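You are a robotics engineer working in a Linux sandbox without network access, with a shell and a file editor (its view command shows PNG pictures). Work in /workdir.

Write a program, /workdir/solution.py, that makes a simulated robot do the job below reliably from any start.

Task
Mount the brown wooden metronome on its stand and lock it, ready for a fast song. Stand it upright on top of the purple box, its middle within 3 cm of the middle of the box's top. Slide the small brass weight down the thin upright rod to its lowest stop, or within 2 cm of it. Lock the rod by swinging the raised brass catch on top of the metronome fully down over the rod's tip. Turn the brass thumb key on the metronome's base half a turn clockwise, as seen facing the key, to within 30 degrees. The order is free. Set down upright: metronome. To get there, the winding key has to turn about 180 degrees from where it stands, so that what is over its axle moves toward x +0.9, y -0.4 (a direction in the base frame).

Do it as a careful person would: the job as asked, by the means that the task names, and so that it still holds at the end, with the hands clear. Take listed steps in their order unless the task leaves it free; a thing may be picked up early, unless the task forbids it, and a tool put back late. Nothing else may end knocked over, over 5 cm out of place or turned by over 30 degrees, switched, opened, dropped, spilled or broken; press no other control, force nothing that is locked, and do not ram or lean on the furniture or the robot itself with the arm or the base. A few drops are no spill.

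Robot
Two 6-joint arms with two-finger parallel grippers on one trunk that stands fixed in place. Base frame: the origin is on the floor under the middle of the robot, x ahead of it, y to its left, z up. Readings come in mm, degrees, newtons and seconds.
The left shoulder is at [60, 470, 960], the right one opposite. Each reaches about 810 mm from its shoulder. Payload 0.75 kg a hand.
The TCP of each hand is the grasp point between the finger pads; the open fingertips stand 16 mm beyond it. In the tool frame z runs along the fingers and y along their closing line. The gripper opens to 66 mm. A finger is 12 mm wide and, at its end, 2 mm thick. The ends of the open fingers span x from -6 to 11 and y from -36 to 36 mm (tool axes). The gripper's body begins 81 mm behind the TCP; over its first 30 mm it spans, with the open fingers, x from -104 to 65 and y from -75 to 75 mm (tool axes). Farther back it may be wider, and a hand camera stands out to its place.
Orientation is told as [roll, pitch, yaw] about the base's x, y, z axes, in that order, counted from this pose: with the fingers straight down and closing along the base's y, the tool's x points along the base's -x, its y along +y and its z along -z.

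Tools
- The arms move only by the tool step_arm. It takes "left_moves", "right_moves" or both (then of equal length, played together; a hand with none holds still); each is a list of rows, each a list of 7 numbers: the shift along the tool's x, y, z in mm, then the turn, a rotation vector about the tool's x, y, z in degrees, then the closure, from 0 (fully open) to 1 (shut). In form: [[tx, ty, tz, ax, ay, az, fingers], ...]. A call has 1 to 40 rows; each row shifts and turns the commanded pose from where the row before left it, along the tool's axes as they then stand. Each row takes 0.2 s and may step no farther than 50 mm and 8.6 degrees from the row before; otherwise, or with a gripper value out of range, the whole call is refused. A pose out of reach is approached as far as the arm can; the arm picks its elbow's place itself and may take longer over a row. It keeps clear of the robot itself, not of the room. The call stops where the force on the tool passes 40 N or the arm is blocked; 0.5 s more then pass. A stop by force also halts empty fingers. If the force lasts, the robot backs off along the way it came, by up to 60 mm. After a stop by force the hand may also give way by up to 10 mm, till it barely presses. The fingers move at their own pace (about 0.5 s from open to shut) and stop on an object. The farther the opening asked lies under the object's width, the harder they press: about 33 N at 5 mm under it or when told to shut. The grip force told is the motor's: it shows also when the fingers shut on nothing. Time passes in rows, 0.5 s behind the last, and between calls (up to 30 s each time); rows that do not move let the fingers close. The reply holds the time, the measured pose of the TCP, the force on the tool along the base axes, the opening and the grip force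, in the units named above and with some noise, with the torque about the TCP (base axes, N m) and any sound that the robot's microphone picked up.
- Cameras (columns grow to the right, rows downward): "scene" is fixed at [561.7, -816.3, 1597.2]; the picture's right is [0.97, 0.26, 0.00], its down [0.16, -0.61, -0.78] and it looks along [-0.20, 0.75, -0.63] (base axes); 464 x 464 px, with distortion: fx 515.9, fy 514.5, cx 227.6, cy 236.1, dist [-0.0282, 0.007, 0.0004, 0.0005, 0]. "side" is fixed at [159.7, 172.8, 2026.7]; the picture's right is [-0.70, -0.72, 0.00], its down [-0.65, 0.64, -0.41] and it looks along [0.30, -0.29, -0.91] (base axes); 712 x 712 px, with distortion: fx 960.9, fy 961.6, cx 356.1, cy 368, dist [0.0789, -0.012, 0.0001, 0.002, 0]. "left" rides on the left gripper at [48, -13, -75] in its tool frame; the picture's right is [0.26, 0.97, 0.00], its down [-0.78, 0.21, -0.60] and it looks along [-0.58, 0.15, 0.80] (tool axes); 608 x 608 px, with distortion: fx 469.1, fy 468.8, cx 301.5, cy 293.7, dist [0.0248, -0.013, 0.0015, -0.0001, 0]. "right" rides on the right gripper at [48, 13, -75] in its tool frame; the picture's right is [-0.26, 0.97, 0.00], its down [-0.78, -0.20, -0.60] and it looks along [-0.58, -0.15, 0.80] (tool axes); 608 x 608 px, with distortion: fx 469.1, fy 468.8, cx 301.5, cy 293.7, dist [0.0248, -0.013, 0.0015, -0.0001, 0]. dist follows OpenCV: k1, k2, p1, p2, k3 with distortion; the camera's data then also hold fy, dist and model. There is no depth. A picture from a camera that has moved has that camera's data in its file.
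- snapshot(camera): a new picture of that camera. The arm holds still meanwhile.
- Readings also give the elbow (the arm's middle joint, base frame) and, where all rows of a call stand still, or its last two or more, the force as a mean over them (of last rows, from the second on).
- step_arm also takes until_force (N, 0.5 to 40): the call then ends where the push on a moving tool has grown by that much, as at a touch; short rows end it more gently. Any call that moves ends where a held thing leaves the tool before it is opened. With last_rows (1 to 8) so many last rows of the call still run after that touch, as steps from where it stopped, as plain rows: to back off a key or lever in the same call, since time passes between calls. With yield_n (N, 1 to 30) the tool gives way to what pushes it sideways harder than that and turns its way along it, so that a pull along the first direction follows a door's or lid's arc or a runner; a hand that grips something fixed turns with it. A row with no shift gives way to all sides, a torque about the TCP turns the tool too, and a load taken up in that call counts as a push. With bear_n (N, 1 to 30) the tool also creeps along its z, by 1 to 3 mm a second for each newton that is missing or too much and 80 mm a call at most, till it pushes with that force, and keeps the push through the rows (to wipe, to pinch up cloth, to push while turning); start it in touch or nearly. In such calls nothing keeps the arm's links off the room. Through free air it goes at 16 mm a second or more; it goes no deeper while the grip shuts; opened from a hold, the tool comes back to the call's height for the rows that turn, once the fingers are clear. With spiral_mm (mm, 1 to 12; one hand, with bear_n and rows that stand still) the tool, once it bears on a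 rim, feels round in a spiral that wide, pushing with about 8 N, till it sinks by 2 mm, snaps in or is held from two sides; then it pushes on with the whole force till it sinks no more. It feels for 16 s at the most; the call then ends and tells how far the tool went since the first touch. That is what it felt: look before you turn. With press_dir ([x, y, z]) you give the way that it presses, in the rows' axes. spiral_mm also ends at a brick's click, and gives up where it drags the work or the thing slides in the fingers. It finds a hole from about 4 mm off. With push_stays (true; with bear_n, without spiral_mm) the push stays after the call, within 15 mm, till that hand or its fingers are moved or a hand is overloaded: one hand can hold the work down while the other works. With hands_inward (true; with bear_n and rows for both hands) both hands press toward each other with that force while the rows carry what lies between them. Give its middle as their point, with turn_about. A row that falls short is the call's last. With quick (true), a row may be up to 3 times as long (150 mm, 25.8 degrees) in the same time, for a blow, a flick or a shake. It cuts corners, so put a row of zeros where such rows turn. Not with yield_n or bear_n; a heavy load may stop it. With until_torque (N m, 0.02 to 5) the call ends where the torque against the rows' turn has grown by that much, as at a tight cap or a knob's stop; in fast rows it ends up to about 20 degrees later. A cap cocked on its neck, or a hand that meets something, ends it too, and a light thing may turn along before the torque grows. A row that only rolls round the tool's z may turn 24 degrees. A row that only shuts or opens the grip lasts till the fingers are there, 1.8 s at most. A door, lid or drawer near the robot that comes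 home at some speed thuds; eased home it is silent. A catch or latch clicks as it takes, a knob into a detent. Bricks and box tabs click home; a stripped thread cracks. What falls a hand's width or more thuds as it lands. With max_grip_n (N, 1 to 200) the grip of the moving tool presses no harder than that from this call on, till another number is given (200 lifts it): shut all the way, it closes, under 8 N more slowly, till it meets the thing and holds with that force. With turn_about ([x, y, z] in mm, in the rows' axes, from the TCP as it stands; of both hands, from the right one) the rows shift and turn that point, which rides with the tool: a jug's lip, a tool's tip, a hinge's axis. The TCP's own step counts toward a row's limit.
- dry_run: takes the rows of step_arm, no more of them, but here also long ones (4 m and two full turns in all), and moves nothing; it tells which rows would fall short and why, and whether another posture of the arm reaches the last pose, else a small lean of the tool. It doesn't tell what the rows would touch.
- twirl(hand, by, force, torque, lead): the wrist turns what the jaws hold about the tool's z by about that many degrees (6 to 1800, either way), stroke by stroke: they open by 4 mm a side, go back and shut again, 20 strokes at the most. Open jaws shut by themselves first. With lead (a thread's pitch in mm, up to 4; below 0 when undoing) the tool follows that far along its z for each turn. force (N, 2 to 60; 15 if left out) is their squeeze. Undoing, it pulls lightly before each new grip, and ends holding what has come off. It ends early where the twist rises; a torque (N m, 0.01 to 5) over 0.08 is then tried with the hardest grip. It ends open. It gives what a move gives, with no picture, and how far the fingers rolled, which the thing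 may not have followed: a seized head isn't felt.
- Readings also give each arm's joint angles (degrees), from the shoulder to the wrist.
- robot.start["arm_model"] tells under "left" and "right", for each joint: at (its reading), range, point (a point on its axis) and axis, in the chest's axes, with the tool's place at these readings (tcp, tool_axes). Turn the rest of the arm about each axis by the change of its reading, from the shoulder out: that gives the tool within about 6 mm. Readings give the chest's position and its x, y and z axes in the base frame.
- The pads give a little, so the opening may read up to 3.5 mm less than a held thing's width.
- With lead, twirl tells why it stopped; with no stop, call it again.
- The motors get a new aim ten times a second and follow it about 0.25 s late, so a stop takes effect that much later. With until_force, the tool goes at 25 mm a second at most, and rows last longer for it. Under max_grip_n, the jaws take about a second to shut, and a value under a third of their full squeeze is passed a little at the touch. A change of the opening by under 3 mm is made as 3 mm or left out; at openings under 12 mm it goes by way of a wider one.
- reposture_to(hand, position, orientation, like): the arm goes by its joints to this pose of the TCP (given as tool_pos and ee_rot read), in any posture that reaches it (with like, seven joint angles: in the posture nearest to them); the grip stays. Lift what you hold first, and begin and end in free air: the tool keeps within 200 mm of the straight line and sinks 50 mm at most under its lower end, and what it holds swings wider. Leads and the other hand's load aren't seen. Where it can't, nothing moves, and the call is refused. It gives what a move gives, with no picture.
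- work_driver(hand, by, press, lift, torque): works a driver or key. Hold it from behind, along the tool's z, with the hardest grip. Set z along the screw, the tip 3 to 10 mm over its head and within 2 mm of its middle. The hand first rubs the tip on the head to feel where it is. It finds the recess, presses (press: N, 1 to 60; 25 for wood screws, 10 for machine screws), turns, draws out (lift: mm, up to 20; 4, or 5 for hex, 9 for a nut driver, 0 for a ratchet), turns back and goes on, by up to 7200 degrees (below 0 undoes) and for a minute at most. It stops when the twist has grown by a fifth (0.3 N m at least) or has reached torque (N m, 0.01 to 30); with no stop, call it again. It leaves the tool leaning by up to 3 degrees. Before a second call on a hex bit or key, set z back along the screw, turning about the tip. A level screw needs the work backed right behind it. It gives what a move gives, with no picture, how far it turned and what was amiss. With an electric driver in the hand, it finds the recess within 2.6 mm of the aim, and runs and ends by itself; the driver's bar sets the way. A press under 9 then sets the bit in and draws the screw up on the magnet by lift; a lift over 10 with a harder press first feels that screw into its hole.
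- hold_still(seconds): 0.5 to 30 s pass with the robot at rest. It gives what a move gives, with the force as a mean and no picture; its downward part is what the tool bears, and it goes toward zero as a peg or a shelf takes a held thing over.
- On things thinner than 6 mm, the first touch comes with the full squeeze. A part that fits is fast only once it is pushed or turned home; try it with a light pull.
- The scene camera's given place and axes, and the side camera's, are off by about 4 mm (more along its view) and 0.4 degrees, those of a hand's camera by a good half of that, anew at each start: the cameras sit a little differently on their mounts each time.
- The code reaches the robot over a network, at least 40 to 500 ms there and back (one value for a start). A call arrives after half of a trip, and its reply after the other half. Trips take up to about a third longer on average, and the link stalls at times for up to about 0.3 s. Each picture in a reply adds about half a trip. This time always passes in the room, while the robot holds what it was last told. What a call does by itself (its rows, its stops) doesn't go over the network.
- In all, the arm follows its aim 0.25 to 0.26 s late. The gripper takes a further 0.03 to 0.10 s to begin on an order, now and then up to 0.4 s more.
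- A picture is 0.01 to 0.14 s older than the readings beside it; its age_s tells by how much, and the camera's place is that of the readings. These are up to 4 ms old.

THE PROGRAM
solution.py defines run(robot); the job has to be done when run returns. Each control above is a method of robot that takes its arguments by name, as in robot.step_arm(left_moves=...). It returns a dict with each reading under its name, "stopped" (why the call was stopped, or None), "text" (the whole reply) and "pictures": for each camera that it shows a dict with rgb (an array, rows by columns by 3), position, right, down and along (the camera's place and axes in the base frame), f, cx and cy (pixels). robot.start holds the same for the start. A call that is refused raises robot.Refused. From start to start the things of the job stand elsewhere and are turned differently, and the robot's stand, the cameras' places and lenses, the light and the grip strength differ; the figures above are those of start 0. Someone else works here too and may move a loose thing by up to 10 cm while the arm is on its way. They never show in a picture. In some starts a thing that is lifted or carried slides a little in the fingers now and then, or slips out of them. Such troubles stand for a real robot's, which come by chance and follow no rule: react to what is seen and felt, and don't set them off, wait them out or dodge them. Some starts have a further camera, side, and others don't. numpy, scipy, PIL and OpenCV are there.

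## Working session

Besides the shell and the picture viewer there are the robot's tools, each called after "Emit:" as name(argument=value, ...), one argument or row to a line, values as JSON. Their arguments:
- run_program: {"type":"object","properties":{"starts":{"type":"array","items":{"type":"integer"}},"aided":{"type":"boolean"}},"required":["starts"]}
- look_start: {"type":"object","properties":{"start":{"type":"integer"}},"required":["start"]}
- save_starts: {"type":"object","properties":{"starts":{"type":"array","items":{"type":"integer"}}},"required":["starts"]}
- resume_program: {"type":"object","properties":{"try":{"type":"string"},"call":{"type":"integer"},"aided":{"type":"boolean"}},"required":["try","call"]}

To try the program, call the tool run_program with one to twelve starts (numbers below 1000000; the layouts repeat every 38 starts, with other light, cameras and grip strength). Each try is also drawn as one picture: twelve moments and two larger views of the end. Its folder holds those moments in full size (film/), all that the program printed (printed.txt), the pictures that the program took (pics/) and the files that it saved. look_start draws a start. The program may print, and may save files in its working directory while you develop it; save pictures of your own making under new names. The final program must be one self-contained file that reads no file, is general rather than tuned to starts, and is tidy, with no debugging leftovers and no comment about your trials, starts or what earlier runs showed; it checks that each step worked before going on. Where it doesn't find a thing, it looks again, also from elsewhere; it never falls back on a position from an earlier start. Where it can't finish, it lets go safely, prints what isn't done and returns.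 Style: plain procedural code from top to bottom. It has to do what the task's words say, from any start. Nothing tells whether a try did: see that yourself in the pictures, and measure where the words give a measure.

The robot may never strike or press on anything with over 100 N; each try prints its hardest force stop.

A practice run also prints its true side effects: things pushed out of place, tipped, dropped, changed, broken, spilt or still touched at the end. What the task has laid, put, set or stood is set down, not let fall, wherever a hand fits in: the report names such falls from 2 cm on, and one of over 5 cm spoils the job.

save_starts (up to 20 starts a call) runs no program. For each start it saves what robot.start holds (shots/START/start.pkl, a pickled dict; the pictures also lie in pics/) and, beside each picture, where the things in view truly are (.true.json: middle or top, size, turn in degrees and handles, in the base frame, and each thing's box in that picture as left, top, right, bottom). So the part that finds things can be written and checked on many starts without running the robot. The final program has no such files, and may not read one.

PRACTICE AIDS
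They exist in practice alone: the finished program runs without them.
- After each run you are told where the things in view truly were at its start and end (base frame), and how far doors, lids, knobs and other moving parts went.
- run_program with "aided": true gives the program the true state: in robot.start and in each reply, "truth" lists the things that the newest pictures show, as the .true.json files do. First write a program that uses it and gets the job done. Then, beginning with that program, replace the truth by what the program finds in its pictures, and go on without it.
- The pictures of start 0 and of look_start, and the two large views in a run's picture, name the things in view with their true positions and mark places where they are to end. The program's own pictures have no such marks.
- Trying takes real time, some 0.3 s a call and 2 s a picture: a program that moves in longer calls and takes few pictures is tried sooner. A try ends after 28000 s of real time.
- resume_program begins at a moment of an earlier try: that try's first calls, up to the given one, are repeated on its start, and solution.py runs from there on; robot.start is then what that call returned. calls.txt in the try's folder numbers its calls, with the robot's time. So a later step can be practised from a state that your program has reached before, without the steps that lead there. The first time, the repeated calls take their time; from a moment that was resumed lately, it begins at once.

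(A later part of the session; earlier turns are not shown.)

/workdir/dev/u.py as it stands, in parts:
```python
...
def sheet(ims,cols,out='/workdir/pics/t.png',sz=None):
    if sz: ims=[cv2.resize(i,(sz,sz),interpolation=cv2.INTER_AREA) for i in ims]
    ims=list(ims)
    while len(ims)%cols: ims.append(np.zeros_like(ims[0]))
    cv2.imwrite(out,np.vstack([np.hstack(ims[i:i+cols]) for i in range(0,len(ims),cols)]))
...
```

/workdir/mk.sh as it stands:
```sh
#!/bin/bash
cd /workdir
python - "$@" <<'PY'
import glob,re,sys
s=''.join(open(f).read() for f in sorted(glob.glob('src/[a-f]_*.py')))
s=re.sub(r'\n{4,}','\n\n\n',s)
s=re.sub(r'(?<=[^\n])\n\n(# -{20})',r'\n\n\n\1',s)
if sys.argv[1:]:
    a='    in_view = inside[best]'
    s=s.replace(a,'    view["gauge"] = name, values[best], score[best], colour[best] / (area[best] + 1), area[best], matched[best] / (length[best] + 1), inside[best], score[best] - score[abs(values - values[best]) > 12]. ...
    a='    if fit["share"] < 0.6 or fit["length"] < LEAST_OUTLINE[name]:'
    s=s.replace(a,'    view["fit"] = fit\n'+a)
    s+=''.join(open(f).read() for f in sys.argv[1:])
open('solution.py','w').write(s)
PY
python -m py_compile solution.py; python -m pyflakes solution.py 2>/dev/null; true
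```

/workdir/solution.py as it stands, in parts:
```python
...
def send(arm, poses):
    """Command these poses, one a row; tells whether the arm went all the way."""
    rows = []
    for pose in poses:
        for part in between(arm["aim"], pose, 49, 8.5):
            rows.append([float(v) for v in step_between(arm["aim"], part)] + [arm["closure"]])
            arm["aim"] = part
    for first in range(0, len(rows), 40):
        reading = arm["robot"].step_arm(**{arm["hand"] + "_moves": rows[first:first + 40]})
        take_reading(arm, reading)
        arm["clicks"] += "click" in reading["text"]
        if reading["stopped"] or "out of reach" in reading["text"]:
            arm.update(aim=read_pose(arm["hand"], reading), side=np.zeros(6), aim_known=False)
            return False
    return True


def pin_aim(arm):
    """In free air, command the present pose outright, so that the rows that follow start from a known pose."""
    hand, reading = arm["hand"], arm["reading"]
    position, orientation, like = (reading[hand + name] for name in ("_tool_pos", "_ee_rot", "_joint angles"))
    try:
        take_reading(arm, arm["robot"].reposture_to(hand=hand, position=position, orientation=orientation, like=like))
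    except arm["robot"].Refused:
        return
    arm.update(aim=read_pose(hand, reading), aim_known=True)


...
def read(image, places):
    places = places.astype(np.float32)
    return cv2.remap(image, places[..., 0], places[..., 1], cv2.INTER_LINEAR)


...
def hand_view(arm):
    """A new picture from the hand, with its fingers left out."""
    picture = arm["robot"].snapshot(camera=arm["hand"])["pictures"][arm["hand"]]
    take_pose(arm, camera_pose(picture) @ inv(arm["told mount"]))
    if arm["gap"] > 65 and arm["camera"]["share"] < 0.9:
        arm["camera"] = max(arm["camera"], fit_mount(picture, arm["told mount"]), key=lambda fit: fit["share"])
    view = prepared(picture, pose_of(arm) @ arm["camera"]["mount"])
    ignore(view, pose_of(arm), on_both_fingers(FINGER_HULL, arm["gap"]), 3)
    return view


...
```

View /workdir/pics/t.png

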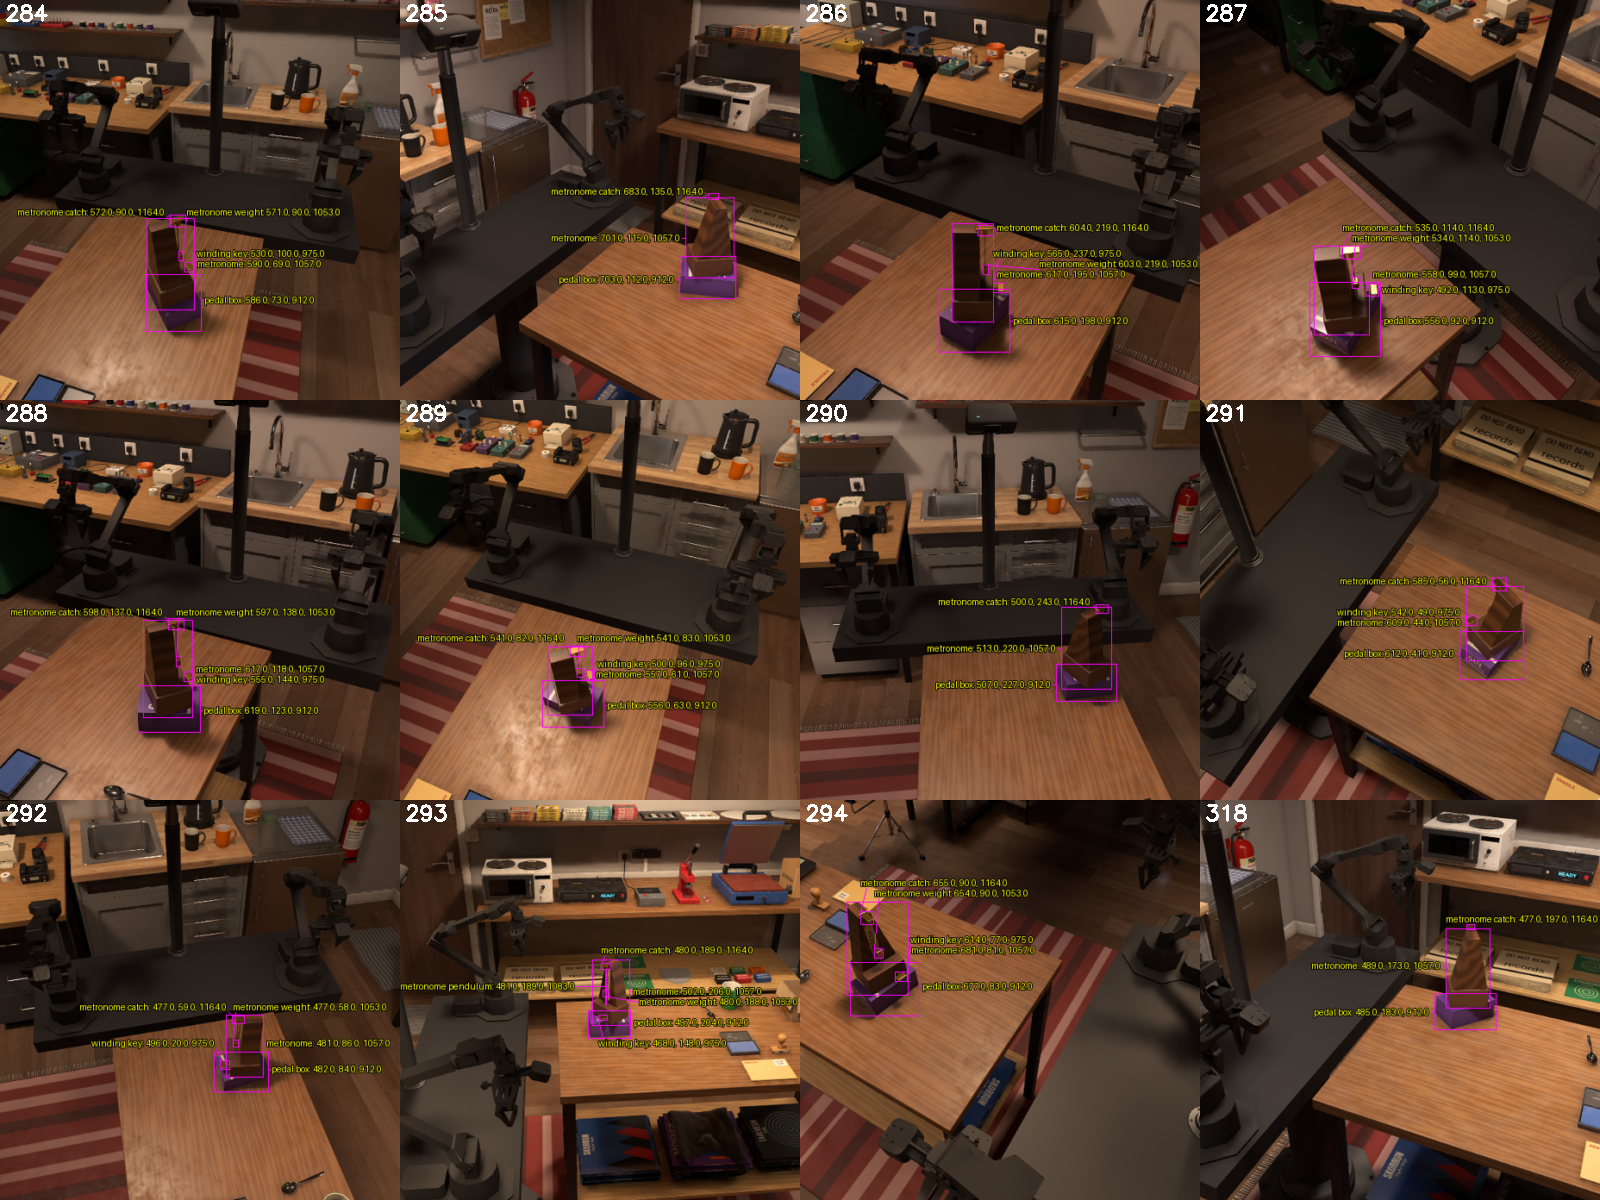

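View /workdir/runs/054_start286/film.png

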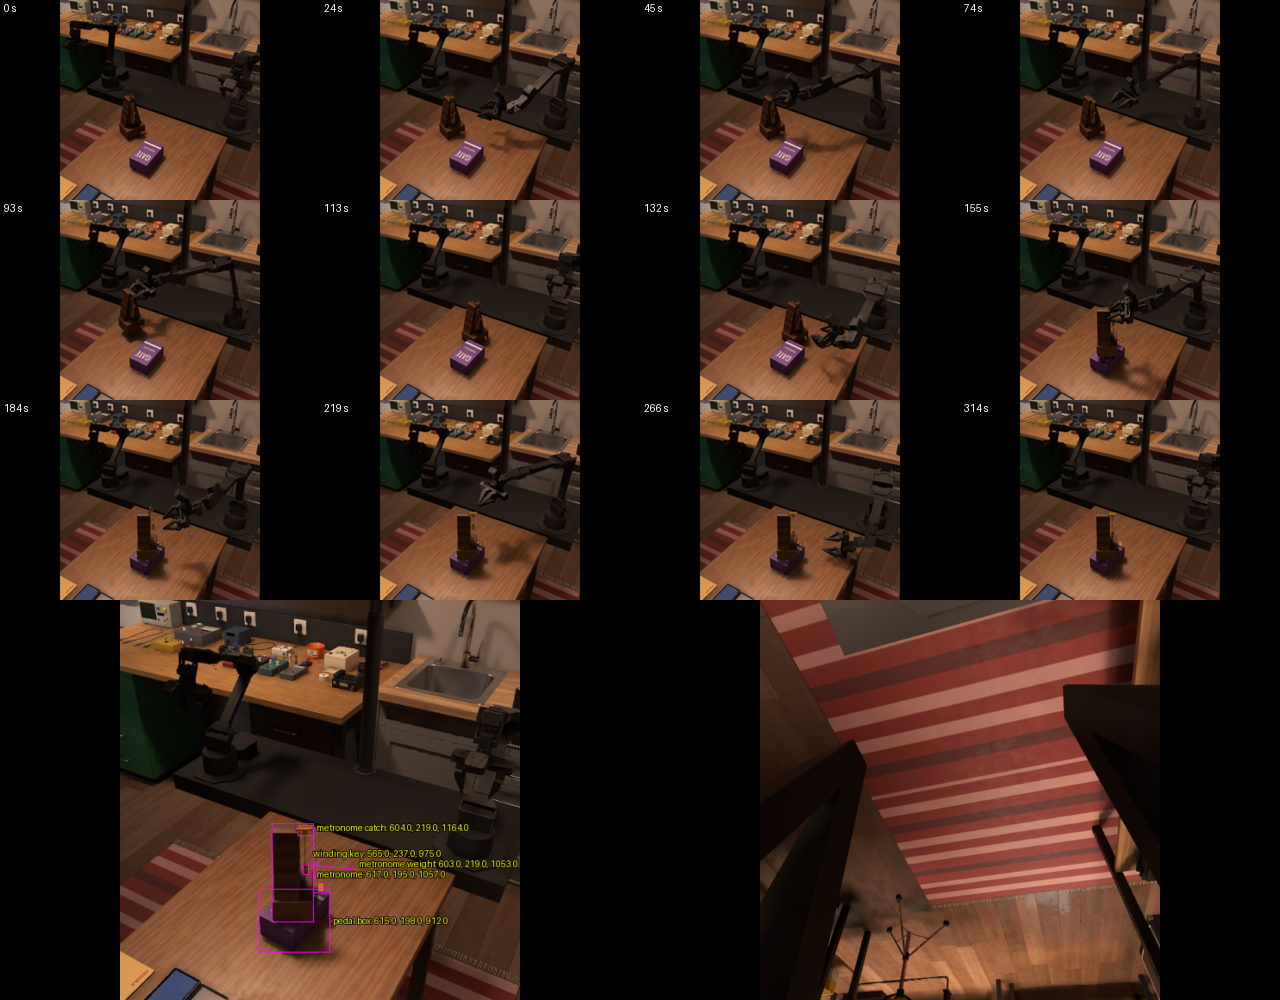

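Emit:
run_program(
  starts=[295,296,297,298,299,300,301,302,303,304,305,306],
)

```text
start 295: the program ran to its end; ended at 216 s after 99 calls; force stops 0; side effects: none; picture: runs/055_start295/film.png
truly, at the start (base frame, mm): metronome middle [515.0, -126.0, 993.0], turned -178.0 degrees; pedal box middle [502.0, 219.0, 912.0], turned 61.0 degrees; metronome weight middle [514.0, -98.0, 1033.0], slid to 45.0 (shut 0.0, open 90.0); metronome catch middle [514.0, -110.0, 1119.0], turned to 80.0 degrees (shut 0.0, open 80.0); winding key middle [488.0, -65.0, 910.0], turned to -0.0 degrees (shut 0.0, open 360.0)
truly, at the end (base frame, mm): metronome middle [505.0, 215.0, 1057.0], turned -148.0 degrees; pedal box middle [502.0, 219.0, 912.0], turned 61.0 degrees; metronome weight middle [490.0, 239.0, 1053.0], slid to -0.0 (shut 0.0, open 90.0); metronome catch middle [491.0, 238.0, 1164.0], turned to -0.0 degrees (shut 0.0, open 80.0); winding key middle [451.0, 255.0, 975.0], turned to 179.6 degrees (shut 0.0, open 360.0); metronome pendulum middle [491.0, 238.0, 1083.0], turned to 0.4 degrees (shut -28.0, open 28.0)
truly, parts that move: metronome weight slides from 0 (shut) to 90 (open) mm: 45 at the start, -0 to 45 on the way, -0 at the end; metronome catch turns from 0 (shut) to 80 (open) degrees: 80 at the start, -0 to 80 on the way, -0 at the end; winding key turns from 0 (shut) to 360 (open) degrees: -0 at the start, -0 to 179.6 on the way, 179.6 at the end; metronome pendulum turns from -28 (shut) to 28 (open) degrees: 0 at the start, -0.1 to 0.4 on the way, 0.4 at the end
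Done.

start 296: the program ran to its end; ended at 178 s after 77 calls; force stops 0; side effects: none; picture: runs/055_start296/film.png
truly, at the start (base frame, mm): metronome middle [388.0, -33.0, 993.0], turned -67.0 degrees; pedal box middle [548.0, 168.0, 912.0], turned -131.0 degrees; metronome weight middle [362.0, -44.0, 1033.0], slid to 45.0 (shut 0.0, open 90.0); metronome catch middle [373.0, -39.0, 1119.0], turned to 80.0 degrees (shut 0.0, open 80.0); winding key middle [340.0, -80.0, 910.0], turned to -0.0 degrees (shut 0.0, open 360.0); metronome pendulum middle [363.0, -43.0, 1018.0], turned to 0.0 degrees (shut -28.0, open 28.0)
truly, at the end (base frame, mm): metronome middle [551.0, 170.0, 1057.0], turned -81.0 degrees; pedal box middle [548.0, 168.0, 912.0], turned -131.0 degrees; metronome weight middle [523.0, 166.0, 1053.0], slid to -0.0 (shut 0.0, open 90.0); metronome catch middle [524.0, 166.0, 1164.0], turned to -0.0 degrees (shut 0.0, open 80.0); winding key middle [493.0, 136.0, 975.0], turned to 178.6 degrees (shut 0.0, open 360.0)
truly, parts that move: metronome weight slides from 0 (shut) to 90 (open) mm: 45 at the start, -0 to 45 on the way, -0 at the end; metronome catch turns from 0 (shut) to 80 (open) degrees: 80 at the start, -0 to 80 on the way, -0 at the end; winding key turns from 0 (shut) to 360 (open) degrees: -0 at the start, -0 to 178.6 on the way, 178.6 at the end; metronome pendulum turns from -28 (shut) to 28 (open) degrees: 0 at the start, 0 to 0.4 on the way, 0.4 at the end
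Done.

start 297: the program ran to its end; ended at 293 s after 100 calls; force stops 0; side effects: none; picture: runs/055_start297/film.png
truly, at the start (base frame, mm): metronome middle [505.0, -20.0, 993.0], turned 25.0 degrees; pedal box middle [550.0, 382.0, 912.0], turned -178.0 degrees; metronome weight middle [517.0, -45.0, 1033.0], slid to 45.0 (shut 0.0, open 90.0); metronome catch middle [512.0, -35.0, 1119.0], turned to 80.0 degrees (shut 0.0, open 80.0); winding key middle [554.0, -66.0, 910.0], turned to -0.0 degrees (shut 0.0, open 360.0)
truly, at the end (base frame, mm): metronome middle [555.0, 389.0, 1057.0], turned -127.0 degrees; pedal box middle [550.0, 382.0, 912.0], turned -178.0 degrees; metronome weight middle [532.0, 405.0, 1053.0], slid to -0.0 (shut 0.0, open 90.0); metronome catch middle [533.0, 405.0, 1164.0], turned to -0.0 degrees (shut 0.0, open 80.0); winding key middle [490.0, 406.0, 975.0], turned to 179.1 degrees (shut 0.0, open 360.0); metronome pendulum middle [533.0, 405.0, 1083.0], turned to 0.4 degrees (shut -28.0, open 28.0)
truly, parts that move: metronome weight slides from 0 (shut) to 90 (open) mm: 45 at the start, -0 to 45 on the way, -0 at the end; metronome catch turns from 0 (shut) to 80 (open) degrees: 80 at the start, -0 to 80 on the way, -0 at the end; winding key turns from 0 (shut) to 360 (open) degrees: -0 at the start, -0.1 to 179.1 on the way, 179.1 at the end; metronome pendulum turns from -28 (shut) to 28 (open) degrees: 0 at the start, -0.4 to 0.4 on the way, 0.4 at the end
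Done.

start 298: the program ran to its end; ended at 226 s after 101 calls; force stops 0; side effects: none; picture: runs/055_start298/film.png
truly, at the start (base frame, mm): metronome middle [504.0, -230.0, 993.0], turned 120.0 degrees; pedal box middle [572.0, 20.0, 912.0], turned 106.0 degrees; metronome weight middle [528.0, -216.0, 1033.0], slid to 45.0 (shut 0.0, open 90.0); metronome catch middle [518.0, -222.0, 1119.0], turned to 80.0 degrees (shut 0.0, open 80.0); winding key middle [546.0, -177.0, 910.0], turned to -0.0 degrees (shut 0.0, open 360.0); metronome pendulum middle [527.0, -217.0, 1018.0], turned to 0.0 degrees (shut -28.0, open 28.0)
truly, at the end (base frame, mm): metronome middle [572.0, 14.0, 1057.0], turned -153.0 degrees; pedal box middle [572.0, 20.0, 912.0], turned 106.0 degrees; metronome weight middle [559.0, 39.0, 1053.0], slid to -0.0 (shut 0.0, open 90.0); metronome catch middle [559.0, 38.0, 1164.0], turned to -0.0 degrees (shut 0.0, open 80.0); winding key middle [521.0, 58.0, 975.0], turned to 179.8 degrees (shut 0.0, open 360.0)
truly, parts that move: metronome weight slides from 0 (shut) to 90 (open) mm: 45 at the start, -0 to 45 on the way, -0 at the end; metronome catch turns from 0 (shut) to 80 (open) degrees: 80 at the start, -0 to 80 on the way, -0 at the end; winding key turns from 0 (shut) to 360 (open) degrees: -0 at the start, -0 to 179.8 on the way, 179.8 at the end; metronome pendulum turns from -28 (shut) to 28 (open) degrees: 0 at the start, -0.2 to 0.4 on the way, 0.4 at the end
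Done.

start 299: the program ran to its end; ended at 204 s after 95 calls; force stops 0; side effects: none; picture: runs/055_start299/film.png
truly, at the start (base frame, mm): metronome middle [353.0, -22.0, 993.0], turned 96.0 degrees; pedal box middle [502.0, -12.0, 912.0], turned 93.0 degrees; metronome weight middle [381.0, -19.0, 1033.0], slid to 45.0 (shut 0.0, open 90.0); metronome catch middle [369.0, -20.0, 1119.0], turned to 80.0 degrees (shut 0.0, open 80.0); winding key middle [412.0, 9.0, 910.0], turned to -0.0 degrees (shut 0.0, open 360.0)
truly, at the end (base frame, mm): metronome middle [502.0, -15.0, 1057.0], turned -175.0 degrees; pedal box middle [502.0, -12.0, 912.0], turned 93.0 degrees; metronome weight middle [499.0, 12.0, 1053.0], slid to -0.0 (shut 0.0, open 90.0); metronome catch middle [499.0, 11.0, 1164.0], turned to -0.0 degrees (shut 0.0, open 80.0); winding key middle [471.0, 44.0, 975.0], turned to 173.9 degrees (shut 0.0, open 360.0)
truly, parts that move: metronome weight slides from 0 (shut) to 90 (open) mm: 45 at the start, -0 to 45 on the way, -0 at the end; metronome catch turns from 0 (shut) to 80 (open) degrees: 80 at the start, -0 to 80 on the way, -0 at the end; winding key turns from 0 (shut) to 360 (open) degrees: -0 at the start, -3.1 to 173.9 on the way, 173.9 at the end; metronome pendulum turns from -28 (shut) to 28 (open) degrees: 0 at the start, -0.3 to 0.4 on the way, 0.4 at the end
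Done.

start 300: the program ran to its end; ended at 220 s after 110 calls; force stops 6, the hardest at 40 N; side effects: none; picture: runs/055_start300/film.png
truly, at the start (base frame, mm): metronome middle [384.0, -115.0, 993.0], turned -116.0 degrees; pedal box middle [431.0, 95.0, 912.0], turned 43.0 degrees; metronome weight middle [359.0, -103.0, 1033.0], slid to 45.0 (shut 0.0, open 90.0); metronome catch middle [369.0, -108.0, 1119.0], turned to 80.0 degrees (shut 0.0, open 80.0); winding key middle [317.0, -110.0, 910.0], turned to -0.0 degrees (shut 0.0, open 360.0); metronome pendulum middle [360.0, -103.0, 1018.0], turned to 0.0 degrees (shut -28.0, open 28.0)
truly, at the end (base frame, mm): metronome middle [433.0, 95.0, 1057.0], turned -41.0 degrees; pedal box middle [431.0, 95.0, 912.0], turned 43.0 degrees; metronome weight middle [415.0, 74.0, 1053.0], slid to -0.0 (shut 0.0, open 90.0); metronome catch middle [415.0, 75.0, 1164.0], turned to -0.0 degrees (shut 0.0, open 80.0); winding key middle [411.0, 31.0, 975.0], turned to 180.2 degrees (shut 0.0, open 360.0)
truly, parts that move: metronome weight slides from 0 (shut) to 90 (open) mm: 45 at the start, -0 to 45 on the way, -0 at the end; metronome catch turns from 0 (shut) to 80 (open) degrees: 80 at the start, -0 to 80 on the way, -0 at the end; winding key turns from 0 (shut) to 360 (open) degrees: -0 at the start, -0.1 to 180.2 on the way, 180.2 at the end; metronome pendulum turns from -28 (shut) to 28 (open) degrees: 0 at the start, 0 to 0.4 on the way, 0.4 at the end
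The carry step did not work; looking again.
Done.

start 301: the program ran to its end; ended at 219 s after 103 calls; force stops 0; side effects: none; picture: runs/055_start301/film.png
truly, at the start (base frame, mm): metronome middle [464.0, -33.0, 993.0], turned 81.0 degrees; pedal box middle [616.0, 11.0, 912.0], turned 150.0 degrees; metronome weight middle [491.0, -37.0, 1033.0], slid to 45.0 (shut 0.0, open 90.0); metronome catch middle [480.0, -36.0, 1119.0], turned to 80.0 degrees (shut 0.0, open 80.0); winding key middle [529.0, -18.0, 910.0], turned to -0.0 degrees (shut 0.0, open 360.0)
truly, at the end (base frame, mm): metronome middle [618.0, 19.0, 1057.0], turned -25.0 degrees; pedal box middle [616.0, 11.0, 912.0], turned 150.0 degrees; metronome weight middle [607.0, -7.0, 1053.0], slid to -0.0 (shut 0.0, open 90.0); metronome catch middle [607.0, -6.0, 1164.0], turned to -0.0 degrees (shut 0.0, open 80.0); winding key middle [614.0, -49.0, 975.0], turned to 179.3 degrees (shut 0.0, open 360.0)
truly, parts that move: metronome weight slides from 0 (shut) to 90 (open) mm: 45 at the start, -0 to 45 on the way, -0 at the end; metronome catch turns from 0 (shut) to 80 (open) degrees: 80 at the start, -0 to 80 on the way, -0 at the end; winding key turns from 0 (shut) to 360 (open) degrees: -0 at the start, -0 to 179.3 on the way, 179.3 at the end; metronome pendulum turns from -28 (shut) to 28 (open) degrees: 0 at the start, -0.4 to 0.4 on the way, 0.4 at the end
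Done.

start 302: the program ran to its end; ended at 335 s after 120 calls; force stops 0; side effects: none; picture: runs/055_start302/film.png
truly, at the start (base frame, mm): metronome middle [433.0, -51.0, 993.0], turned 37.0 degrees; pedal box middle [649.0, 123.0, 912.0], turned 97.0 degrees; metronome weight middle [450.0, -73.0, 1033.0], slid to 45.0 (shut 0.0, open 90.0); metronome catch middle [443.0, -64.0, 1119.0], turned to 80.0 degrees (shut 0.0, open 80.0); winding key middle [490.0, -86.0, 910.0], turned to -0.0 degrees (shut 0.0, open 360.0); metronome pendulum middle [449.0, -73.0, 1018.0], turned to 0.0 degrees (shut -28.0, open 28.0)
truly, at the end (base frame, mm): metronome middle [651.0, 126.0, 1057.0], turned -95.0 degrees; pedal box middle [649.0, 123.0, 912.0], turned 97.0 degrees; metronome weight middle [623.0, 128.0, 1053.0], slid to -0.0 (shut 0.0, open 90.0); metronome catch middle [624.0, 129.0, 1164.0], turned to -0.0 degrees (shut 0.0, open 80.0); winding key middle [587.0, 107.0, 975.0], turned to 178.7 degrees (shut 0.0, open 360.0)
truly, parts that move: metronome weight slides from 0 (shut) to 90 (open) mm: 45 at the start, -0 to 45 on the way, -0 at the end; metronome catch turns from 0 (shut) to 80 (open) degrees: 80 at the start, -0 to 80 on the way, -0 at the end; winding key turns from 0 (shut) to 360 (open) degrees: -0 at the start, -0 to 178.7 on the way, 178.7 at the end; metronome pendulum turns from -28 (shut) to 28 (open) degrees: 0 at the start, -0.3 to 0.4 on the way, 0.4 at the end
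Done.

start 303: the program ran to its end; ended at 177 s after 77 calls; force stops 0; side effects: none; picture: runs/055_start303/film.png
truly, at the start (base frame, mm): metronome middle [372.0, -130.0, 993.0], turned 164.0 degrees; pedal box middle [587.0, -52.0, 912.0], turned 138.0 degrees; metronome weight middle [380.0, -103.0, 1033.0], slid to 45.0 (shut 0.0, open 90.0); metronome catch middle [377.0, -114.0, 1119.0], turned to 80.0 degrees (shut 0.0, open 80.0); winding key middle [365.0, -63.0, 910.0], turned to -0.0 degrees (shut 0.0, open 360.0); metronome pendulum middle [380.0, -104.0, 1018.0], turned to 0.0 degrees (shut -28.0, open 28.0)
truly, at the end (base frame, mm): metronome middle [588.0, -52.0, 1057.0], turned -121.0 degrees; pedal box middle [587.0, -52.0, 912.0], turned 138.0 degrees; metronome weight middle [564.0, -38.0, 1053.0], slid to -0.0 (shut 0.0, open 90.0); metronome catch middle [565.0, -38.0, 1164.0], turned to -0.0 degrees (shut 0.0, open 80.0); winding key middle [521.0, -41.0, 975.0], turned to 178.8 degrees (shut 0.0, open 360.0)
truly, parts that move: metronome weight slides from 0 (shut) to 90 (open) mm: 45 at the start, -0 to 45 on the way, -0 at the end; metronome catch turns from 0 (shut) to 80 (open) degrees: 80 at the start, -0 to 80 on the way, -0 at the end; winding key turns from 0 (shut) to 360 (open) degrees: -0 at the start, -0.1 to 178.8 on the way, 178.8 at the end; metronome pendulum turns from -28 (shut) to 28 (open) degrees: 0 at the start, -0.4 to 0.4 on the way, 0.4 at the end
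The catch step did not work; looking again.
Done.

start 304: the program ran to its end; ended at 176 s after 71 calls; force stops 0; side effects: none; picture: runs/055_start304/film.png
truly, at the start (base frame, mm): metronome middle [545.0, -210.0, 993.0], turned -22.0 degrees; pedal box middle [467.0, 118.0, 912.0], turned 158.0 degrees; metronome weight middle [534.0, -236.0, 1033.0], slid to 45.0 (shut 0.0, open 90.0); metronome catch middle [539.0, -225.0, 1119.0], turned to 80.0 degrees (shut 0.0, open 80.0); winding key middle [545.0, -277.0, 910.0], turned to -0.0 degrees (shut 0.0, open 360.0); metronome pendulum middle [535.0, -235.0, 1018.0], turned to 0.0 degrees (shut -28.0, open 28.0)
truly, at the end (base frame, mm): metronome middle [470.0, 123.0, 1057.0], turned -23.0 degrees; pedal box middle [467.0, 117.0, 912.0], turned 158.0 degrees; metronome weight middle [460.0, 97.0, 1053.0], slid to -0.0 (shut 0.0, open 90.0); metronome catch middle [460.0, 98.0, 1164.0], turned to -0.0 degrees (shut 0.0, open 80.0); winding key middle [469.0, 55.0, 975.0], turned to 180.4 degrees (shut 0.0, open 360.0)
truly, parts that move: metronome weight slides from 0 (shut) to 90 (open) mm: 45 at the start, -0 to 45 on the way, -0 at the end; metronome catch turns from 0 (shut) to 80 (open) degrees: 80 at the start, -0 to 80 on the way, -0 at the end; winding key turns from 0 (shut) to 360 (open) degrees: -0 at the start, -0 to 180.4 on the way, 180.4 at the end; metronome pendulum turns from -28 (shut) to 28 (open) degrees: 0 at the start, -0.2 to 0.4 on the way, 0.4 at the end
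Done.

start 305: the program ran to its end; ended at 256 s after 116 calls; force stops 0; side effects: none; picture: runs/055_start305/film.png
truly, at the start (base frame, mm): metronome middle [473.0, -122.0, 993.0], turned 128.0 degrees; pedal box middle [532.0, 164.0, 912.0], turned 23.0 degrees; metronome weight middle [495.0, -105.0, 1033.0], slid to 45.0 (shut 0.0, open 90.0); metronome catch middle [486.0, -112.0, 1119.0], turned to 80.0 degrees (shut 0.0, open 80.0); winding key middle [506.0, -64.0, 910.0], turned to -0.0 degrees (shut 0.0, open 360.0); metronome pendulum middle [494.0, -105.0, 1018.0], turned to 0.0 degrees (shut -28.0, open 28.0)
truly, at the end (base frame, mm): metronome middle [531.0, 156.0, 1057.0], turned -153.0 degrees; pedal box middle [532.0, 164.0, 912.0], turned 23.0 degrees; metronome weight middle [518.0, 181.0, 1053.0], slid to -0.0 (shut 0.0, open 90.0); metronome catch middle [519.0, 180.0, 1164.0], turned to -0.0 degrees (shut 0.0, open 80.0); winding key middle [480.0, 200.0, 975.0], turned to 178.4 degrees (shut 0.0, open 360.0)
truly, parts that move: metronome weight slides from 0 (shut) to 90 (open) mm: 45 at the start, -0 to 45 on the way, -0 at the end; metronome catch turns from 0 (shut) to 80 (open) degrees: 80 at the start, -0 to 80 on the way, -0 at the end; winding key turns from 0 (shut) to 360 (open) degrees: -0 at the start, -0 to 178.4 on the way, 178.4 at the end; metronome pendulum turns from -28 (shut) to 28 (open) degrees: 0 at the start, -0.4 to 0.4 on the way, 0.4 at the end
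The metronome slipped from the hand.
The carry step did not work; looking again.
Done.

start 306: the program ran to its end; ended at 335 s after 128 calls; force stops 0; side effects: none; picture: runs/055_start306/film.png
truly, at the start (base frame, mm): metronome middle [459.0, 6.0, 993.0], turned -99.0 degrees; pedal box middle [625.0, -15.0, 912.0], turned 19.0 degrees; metronome weight middle [431.0, 10.0, 1033.0], slid to 45.0 (shut 0.0, open 90.0); metronome catch middle [443.0, 9.0, 1119.0], turned to 80.0 degrees (shut 0.0, open 80.0); winding key middle [394.0, -9.0, 910.0], turned to -0.0 degrees (shut 0.0, open 360.0)
truly, at the end (base frame, mm): metronome middle [623.0, -15.0, 1057.0], turned -72.0 degrees; pedal box middle [625.0, -15.0, 912.0], turned 19.0 degrees; metronome weight middle [597.0, -24.0, 1053.0], slid to -0.0 (shut 0.0, open 90.0); metronome catch middle [597.0, -24.0, 1164.0], turned to -0.0 degrees (shut 0.0, open 80.0); winding key middle [572.0, -59.0, 975.0], turned to 180.9 degrees (shut 0.0, open 360.0)
truly, parts that move: metronome weight slides from 0 (shut) to 90 (open) mm: 45 at the start, -0 to 45 on the way, -0 at the end; metronome catch turns from 0 (shut) to 80 (open) degrees: 80 at the start, -0 to 80 on the way, -0 at the end; winding key turns from 0 (shut) to 360 (open) degrees: -0 at the start, -0 to 180.9 on the way, 180.9 at the end; metronome pendulum turns from -28 (shut) to 28 (open) degrees: 0 at the start, -0.4 to 0.4 on the way, 0.4 at the end
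The carry step did not work; looking again.
Done.
```

```bash
cd /workdir/dev && python - <<'EOF'
exec(open('u.py').read())
ims=[]
for d in sorted(glob.glob('/workdir/runs/055_*')):
    im=cv2.imread(d+'/film.png')[600:1000,120:520].copy()
    cv2.putText(im,d[-3:],(5,20),0,.7,(255,255,255),2); ims.append(im)
sheet(ims,4)
rows=[]
for s in (300,303,305,306):
    im=cv2.imread(f'/workdir/runs/055_start{s}/film.png')
    t=[im[200*r:200*r+200,320*c:320*c+260] for r in range(3) for c in range(4)]
    row=np.hstack(t[1:8]).copy(); cv2.putText(row,str(s),(2,100),0,.7,(255,255,255),2); rows.append(row)
cv2.imwrite('/workdir/pics/t2.png',np.vstack(rows))
EOF
cd ..; tr '\n' ' ' < runs/055_start300/calls.txt | sed 's/step_arm/m/g; s/snapshot/S/g; s/reposture_to/R/g; s/ s / /g' | cut -c1-1200; md5sum solution.py final_v5.py.txt runs/055_start306/solution.py
```

```text
1 1.1 R 2 2.9 m 3 3.7 R 4 5.6 m 5 5.7 S 6 5.8 S 7 20.1 m 8 20.2 S 9 23.5 m 10 23.6 S 11 26.9 m 12 28.6 m 13 30.6 m 14 36.0 m 15 39.4 m 16 40.8 m 17 40.9 S 18 44.4 m 19 49.6 m 20 49.7 S 21 53.3 m 22 53.4 S 23 55.7 S 24 55.8 S 25 59.3 m 26 60.3 m 27 61.9 m 28 63.6 m 29 65.2 m 30 66.4 m 31 70.8 m 32 70.9 S 33 71.1 S 34 74.6 m 35 75.8 m 36 76.9 m 37 78.1 m 38 79.3 m 39 80.5 m 40 81.8 m 41 83.0 m 42 84.6 m 43 85.7 m 44 86.8 m 45 90.8 m 46 91.8 m 47 91.9 S 48 93.4 S 49 93.6 S 50 96.2 R 51 103.0 m 52 103.1 S 53 103.2 S 54 114.4 m 55 114.5 S 56 117.7 m 57 117.8 S 58 119.4 S 59 119.6 S 60 123.0 m 61 124.0 m 62 125.8 m 63 127.0 m 64 127.1 S 65 128.8 m 66 128.9 S 67 130.3 m 68 130.4 S 69 130.6 S 70 130.7 S 71 134.8 m 72 136.4 m 73 137.4 m 74 138.4 m 75 142.4 m 76 143.4 m 77 143.5 S 78 144.5 S 79 144.7 S 80 150.3 m 81 155.3 m 82 155.4 S 83 158.7 m 84 158.8 S 85 162.1 m 86 163.5 m 87 164.9 m 88 167.9 m 89 171.9 m 90 173.3 m 91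 173.3 S 92 179.6 m 93 179.7 S 94 182.5 m 95 182.6 S 96 185.1 m 97 186.7 m 98 188.5 m 99 189.7 m 100 196.1 m 101 197.9 m 102 200.7 m 103 201.9 m 104 202.0 S 105 207.8 m 106 207.9 S 107 211.2 m 108 211.3 S 109 215.2 m 110 220.4 m 
7f6cf0dc4f23a9c32688cd3a89233cc5  solution.py
7f6cf0dc4f23a9c32688cd3a89233cc5  final_v5.py.txt
7f6cf0dc4f23a9c32688cd3a89233cc5  runs/055_start306/solution.py
```

View /workdir/pics/t.png

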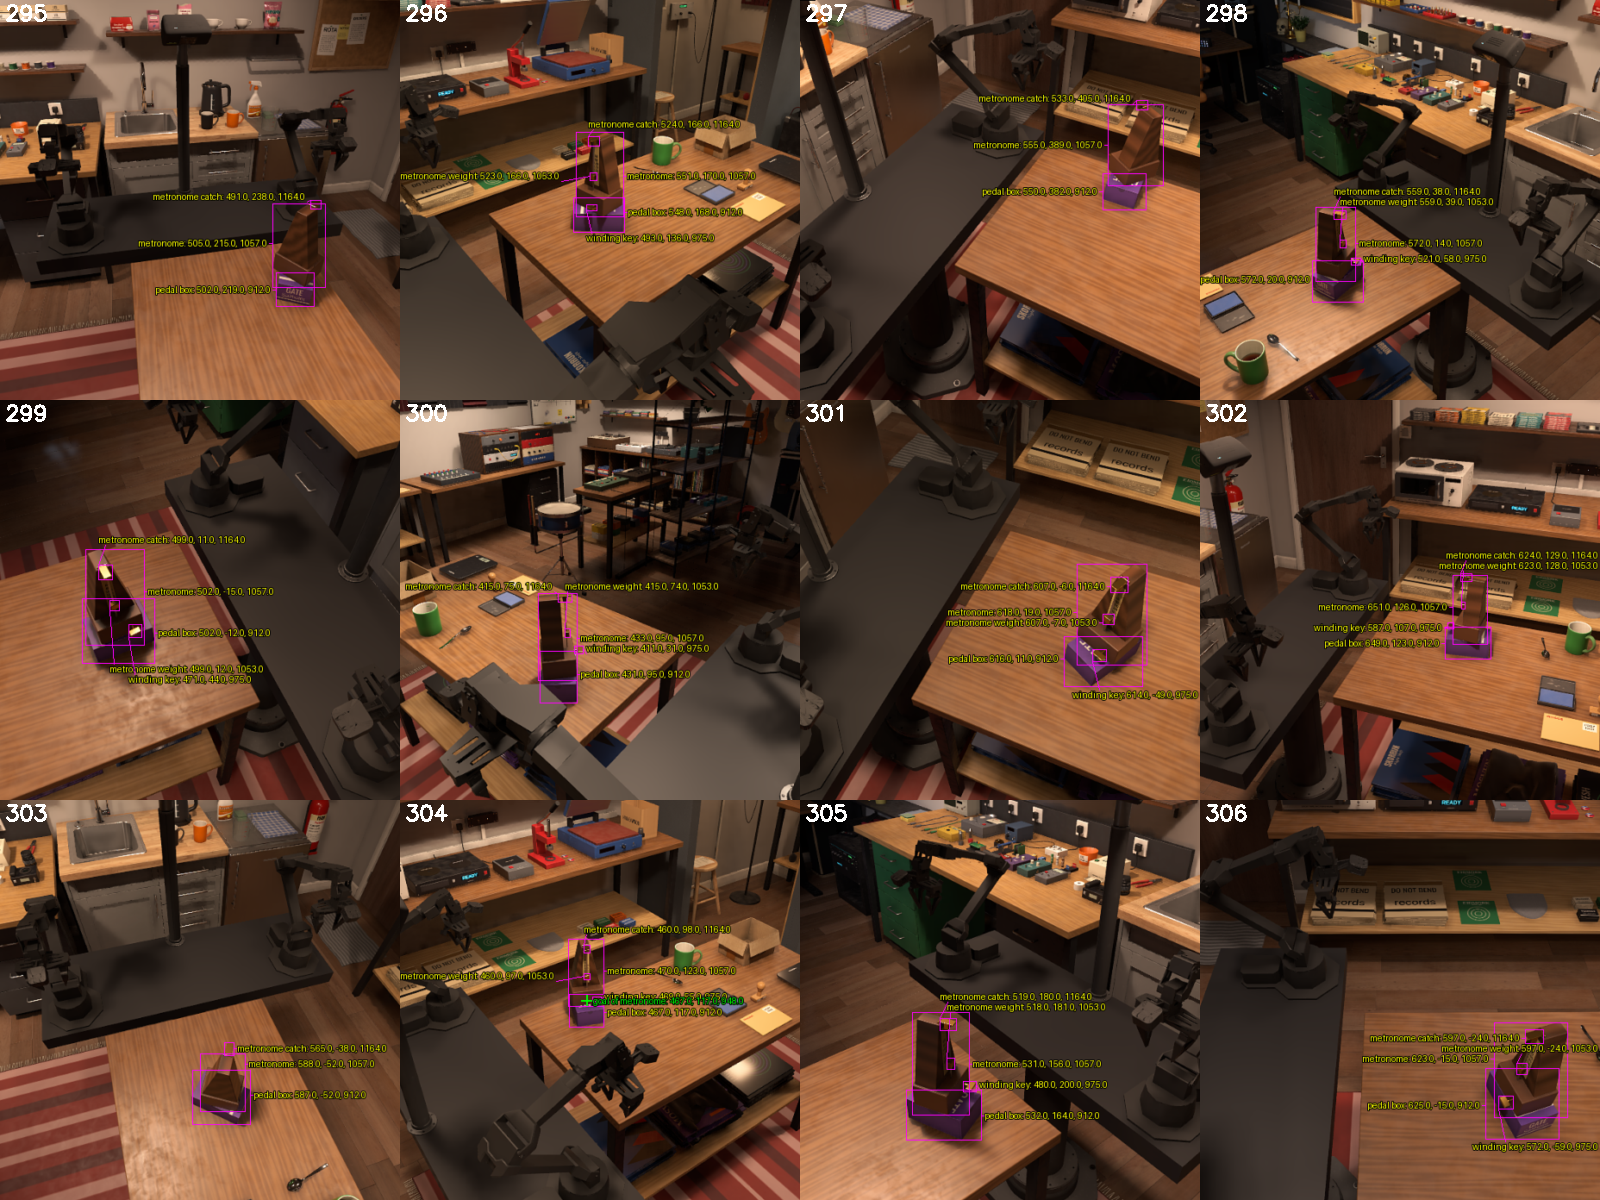

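View /workdir/pics/t2.png

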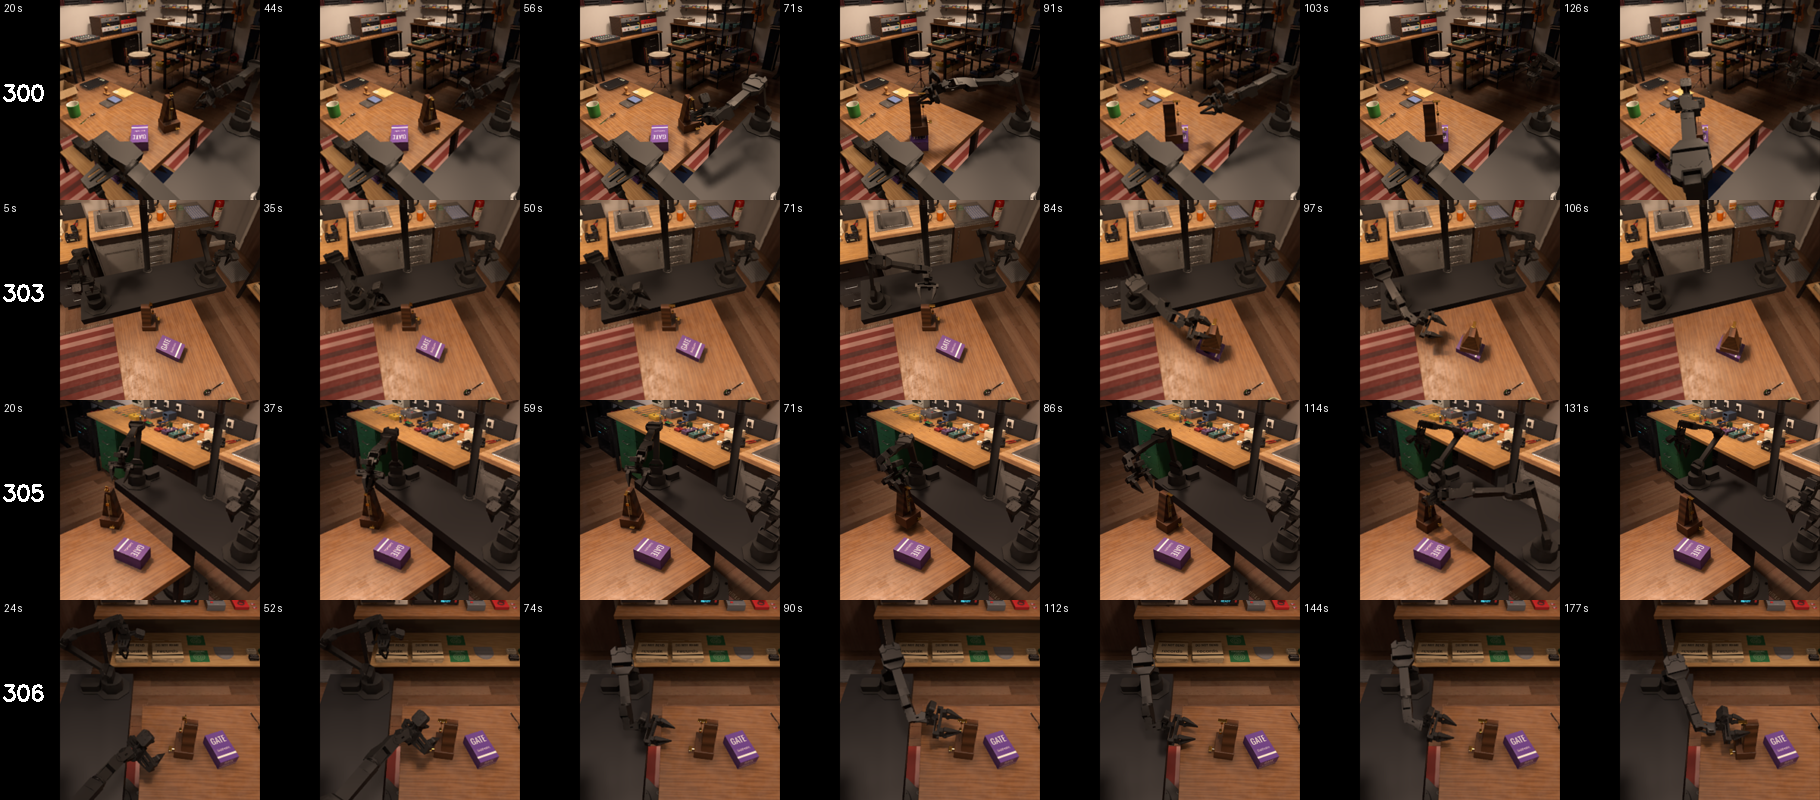

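```bash
cd /workdir && ./mk.sh dev/dbg.py
```

```text
(no output)
```

Emit:
run_program(
  starts=[300,294],
  aided=true,
)

```text
start 300: the program ran to its end; ended at 222 s after 108 calls; force stops 4, the hardest at 40 N; side effects: none; picture: runs/056_start300/film.png
truly, at the start (base frame, mm): metronome middle [384.0, -115.0, 993.0], turned -116.0 degrees; pedal box middle [431.0, 95.0, 912.0], turned 43.0 degrees; metronome weight middle [359.0, -103.0, 1033.0], slid to 45.0 (shut 0.0, open 90.0); metronome catch middle [369.0, -108.0, 1119.0], turned to 80.0 degrees (shut 0.0, open 80.0); winding key middle [317.0, -110.0, 910.0], turned to -0.0 degrees (shut 0.0, open 360.0); metronome pendulum middle [360.0, -103.0, 1018.0], turned to 0.0 degrees (shut -28.0, open 28.0)
truly, at the end (base frame, mm): metronome middle [436.0, 101.0, 1057.0], turned -42.0 degrees; pedal box middle [431.0, 95.0, 912.0], turned 43.0 degrees; metronome weight middle [417.0, 80.0, 1053.0], slid to -0.0 (shut 0.0, open 90.0); metronome catch middle [418.0, 81.0, 1164.0], turned to -0.0 degrees (shut 0.0, open 80.0); winding key middle [413.0, 38.0, 975.0], turned to 179.3 degrees (shut 0.0, open 360.0)
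truly, parts that move: metronome weight slides from 0 (shut) to 90 (open) mm: 45 at the start, -0 to 45 on the way, -0 at the end; metronome catch turns from 0 (shut) to 80 (open) degrees: 80 at the start, -0 to 80 on the way, -0 at the end; winding key turns from 0 (shut) to 360 (open) degrees: -0 at the start, -0 to 179.3 on the way, 179.3 at the end; metronome pendulum turns from -28 (shut) to 28 (open) degrees: 0 at the start, -0.4 to 0.4 on the way, 0.4 at the end
The carry step did not work; looking again.
Done.

start 294: the program ran to its end; ended at 223 s after 95 calls; force stops 0; side effects: none; picture: runs/056_start294/film.png
truly, at the start (base frame, mm): metronome middle [373.0, 37.0, 993.0], turned -137.0 degrees; pedal box middle [677.0, 83.0, 912.0], turned 167.0 degrees; metronome weight middle [354.0, 58.0, 1033.0], slid to 45.0 (shut 0.0, open 90.0); metronome catch middle [362.0, 49.0, 1119.0], turned to 80.0 degrees (shut 0.0, open 80.0); winding key middle [312.0, 66.0, 910.0], turned to -0.0 degrees (shut 0.0, open 360.0); metronome pendulum middle [355.0, 57.0, 1018.0], turned to 0.0 degrees (shut -28.0, open 28.0)
truly, at the end (base frame, mm): metronome middle [677.0, 81.0, 1057.0], turned -109.0 degrees; pedal box middle [677.0, 83.0, 912.0], turned 167.0 degrees; metronome weight middle [651.0, 89.0, 1053.0], slid to -0.0 (shut 0.0, open 90.0); metronome catch middle [652.0, 89.0, 1164.0], turned to -0.0 degrees (shut 0.0, open 80.0); winding key middle [610.0, 77.0, 975.0], turned to 178.4 degrees (shut 0.0, open 360.0)
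truly, parts that move: metronome weight slides from 0 (shut) to 90 (open) mm: 45 at the start, -0 to 45 on the way, -0 at the end; metronome catch turns from 0 (shut) to 80 (open) degrees: 80 at the start, -0 to 80 on the way, -0 at the end; winding key turns from 0 (shut) to 360 (open) degrees: -0 at the start, -0 to 178.4 on the way, 178.4 at the end; metronome pendulum turns from -28 (shut) to 28 (open) degrees: 0 at the start, -0.3 to 0.4 on the way, 0.4 at the end
Done.
```

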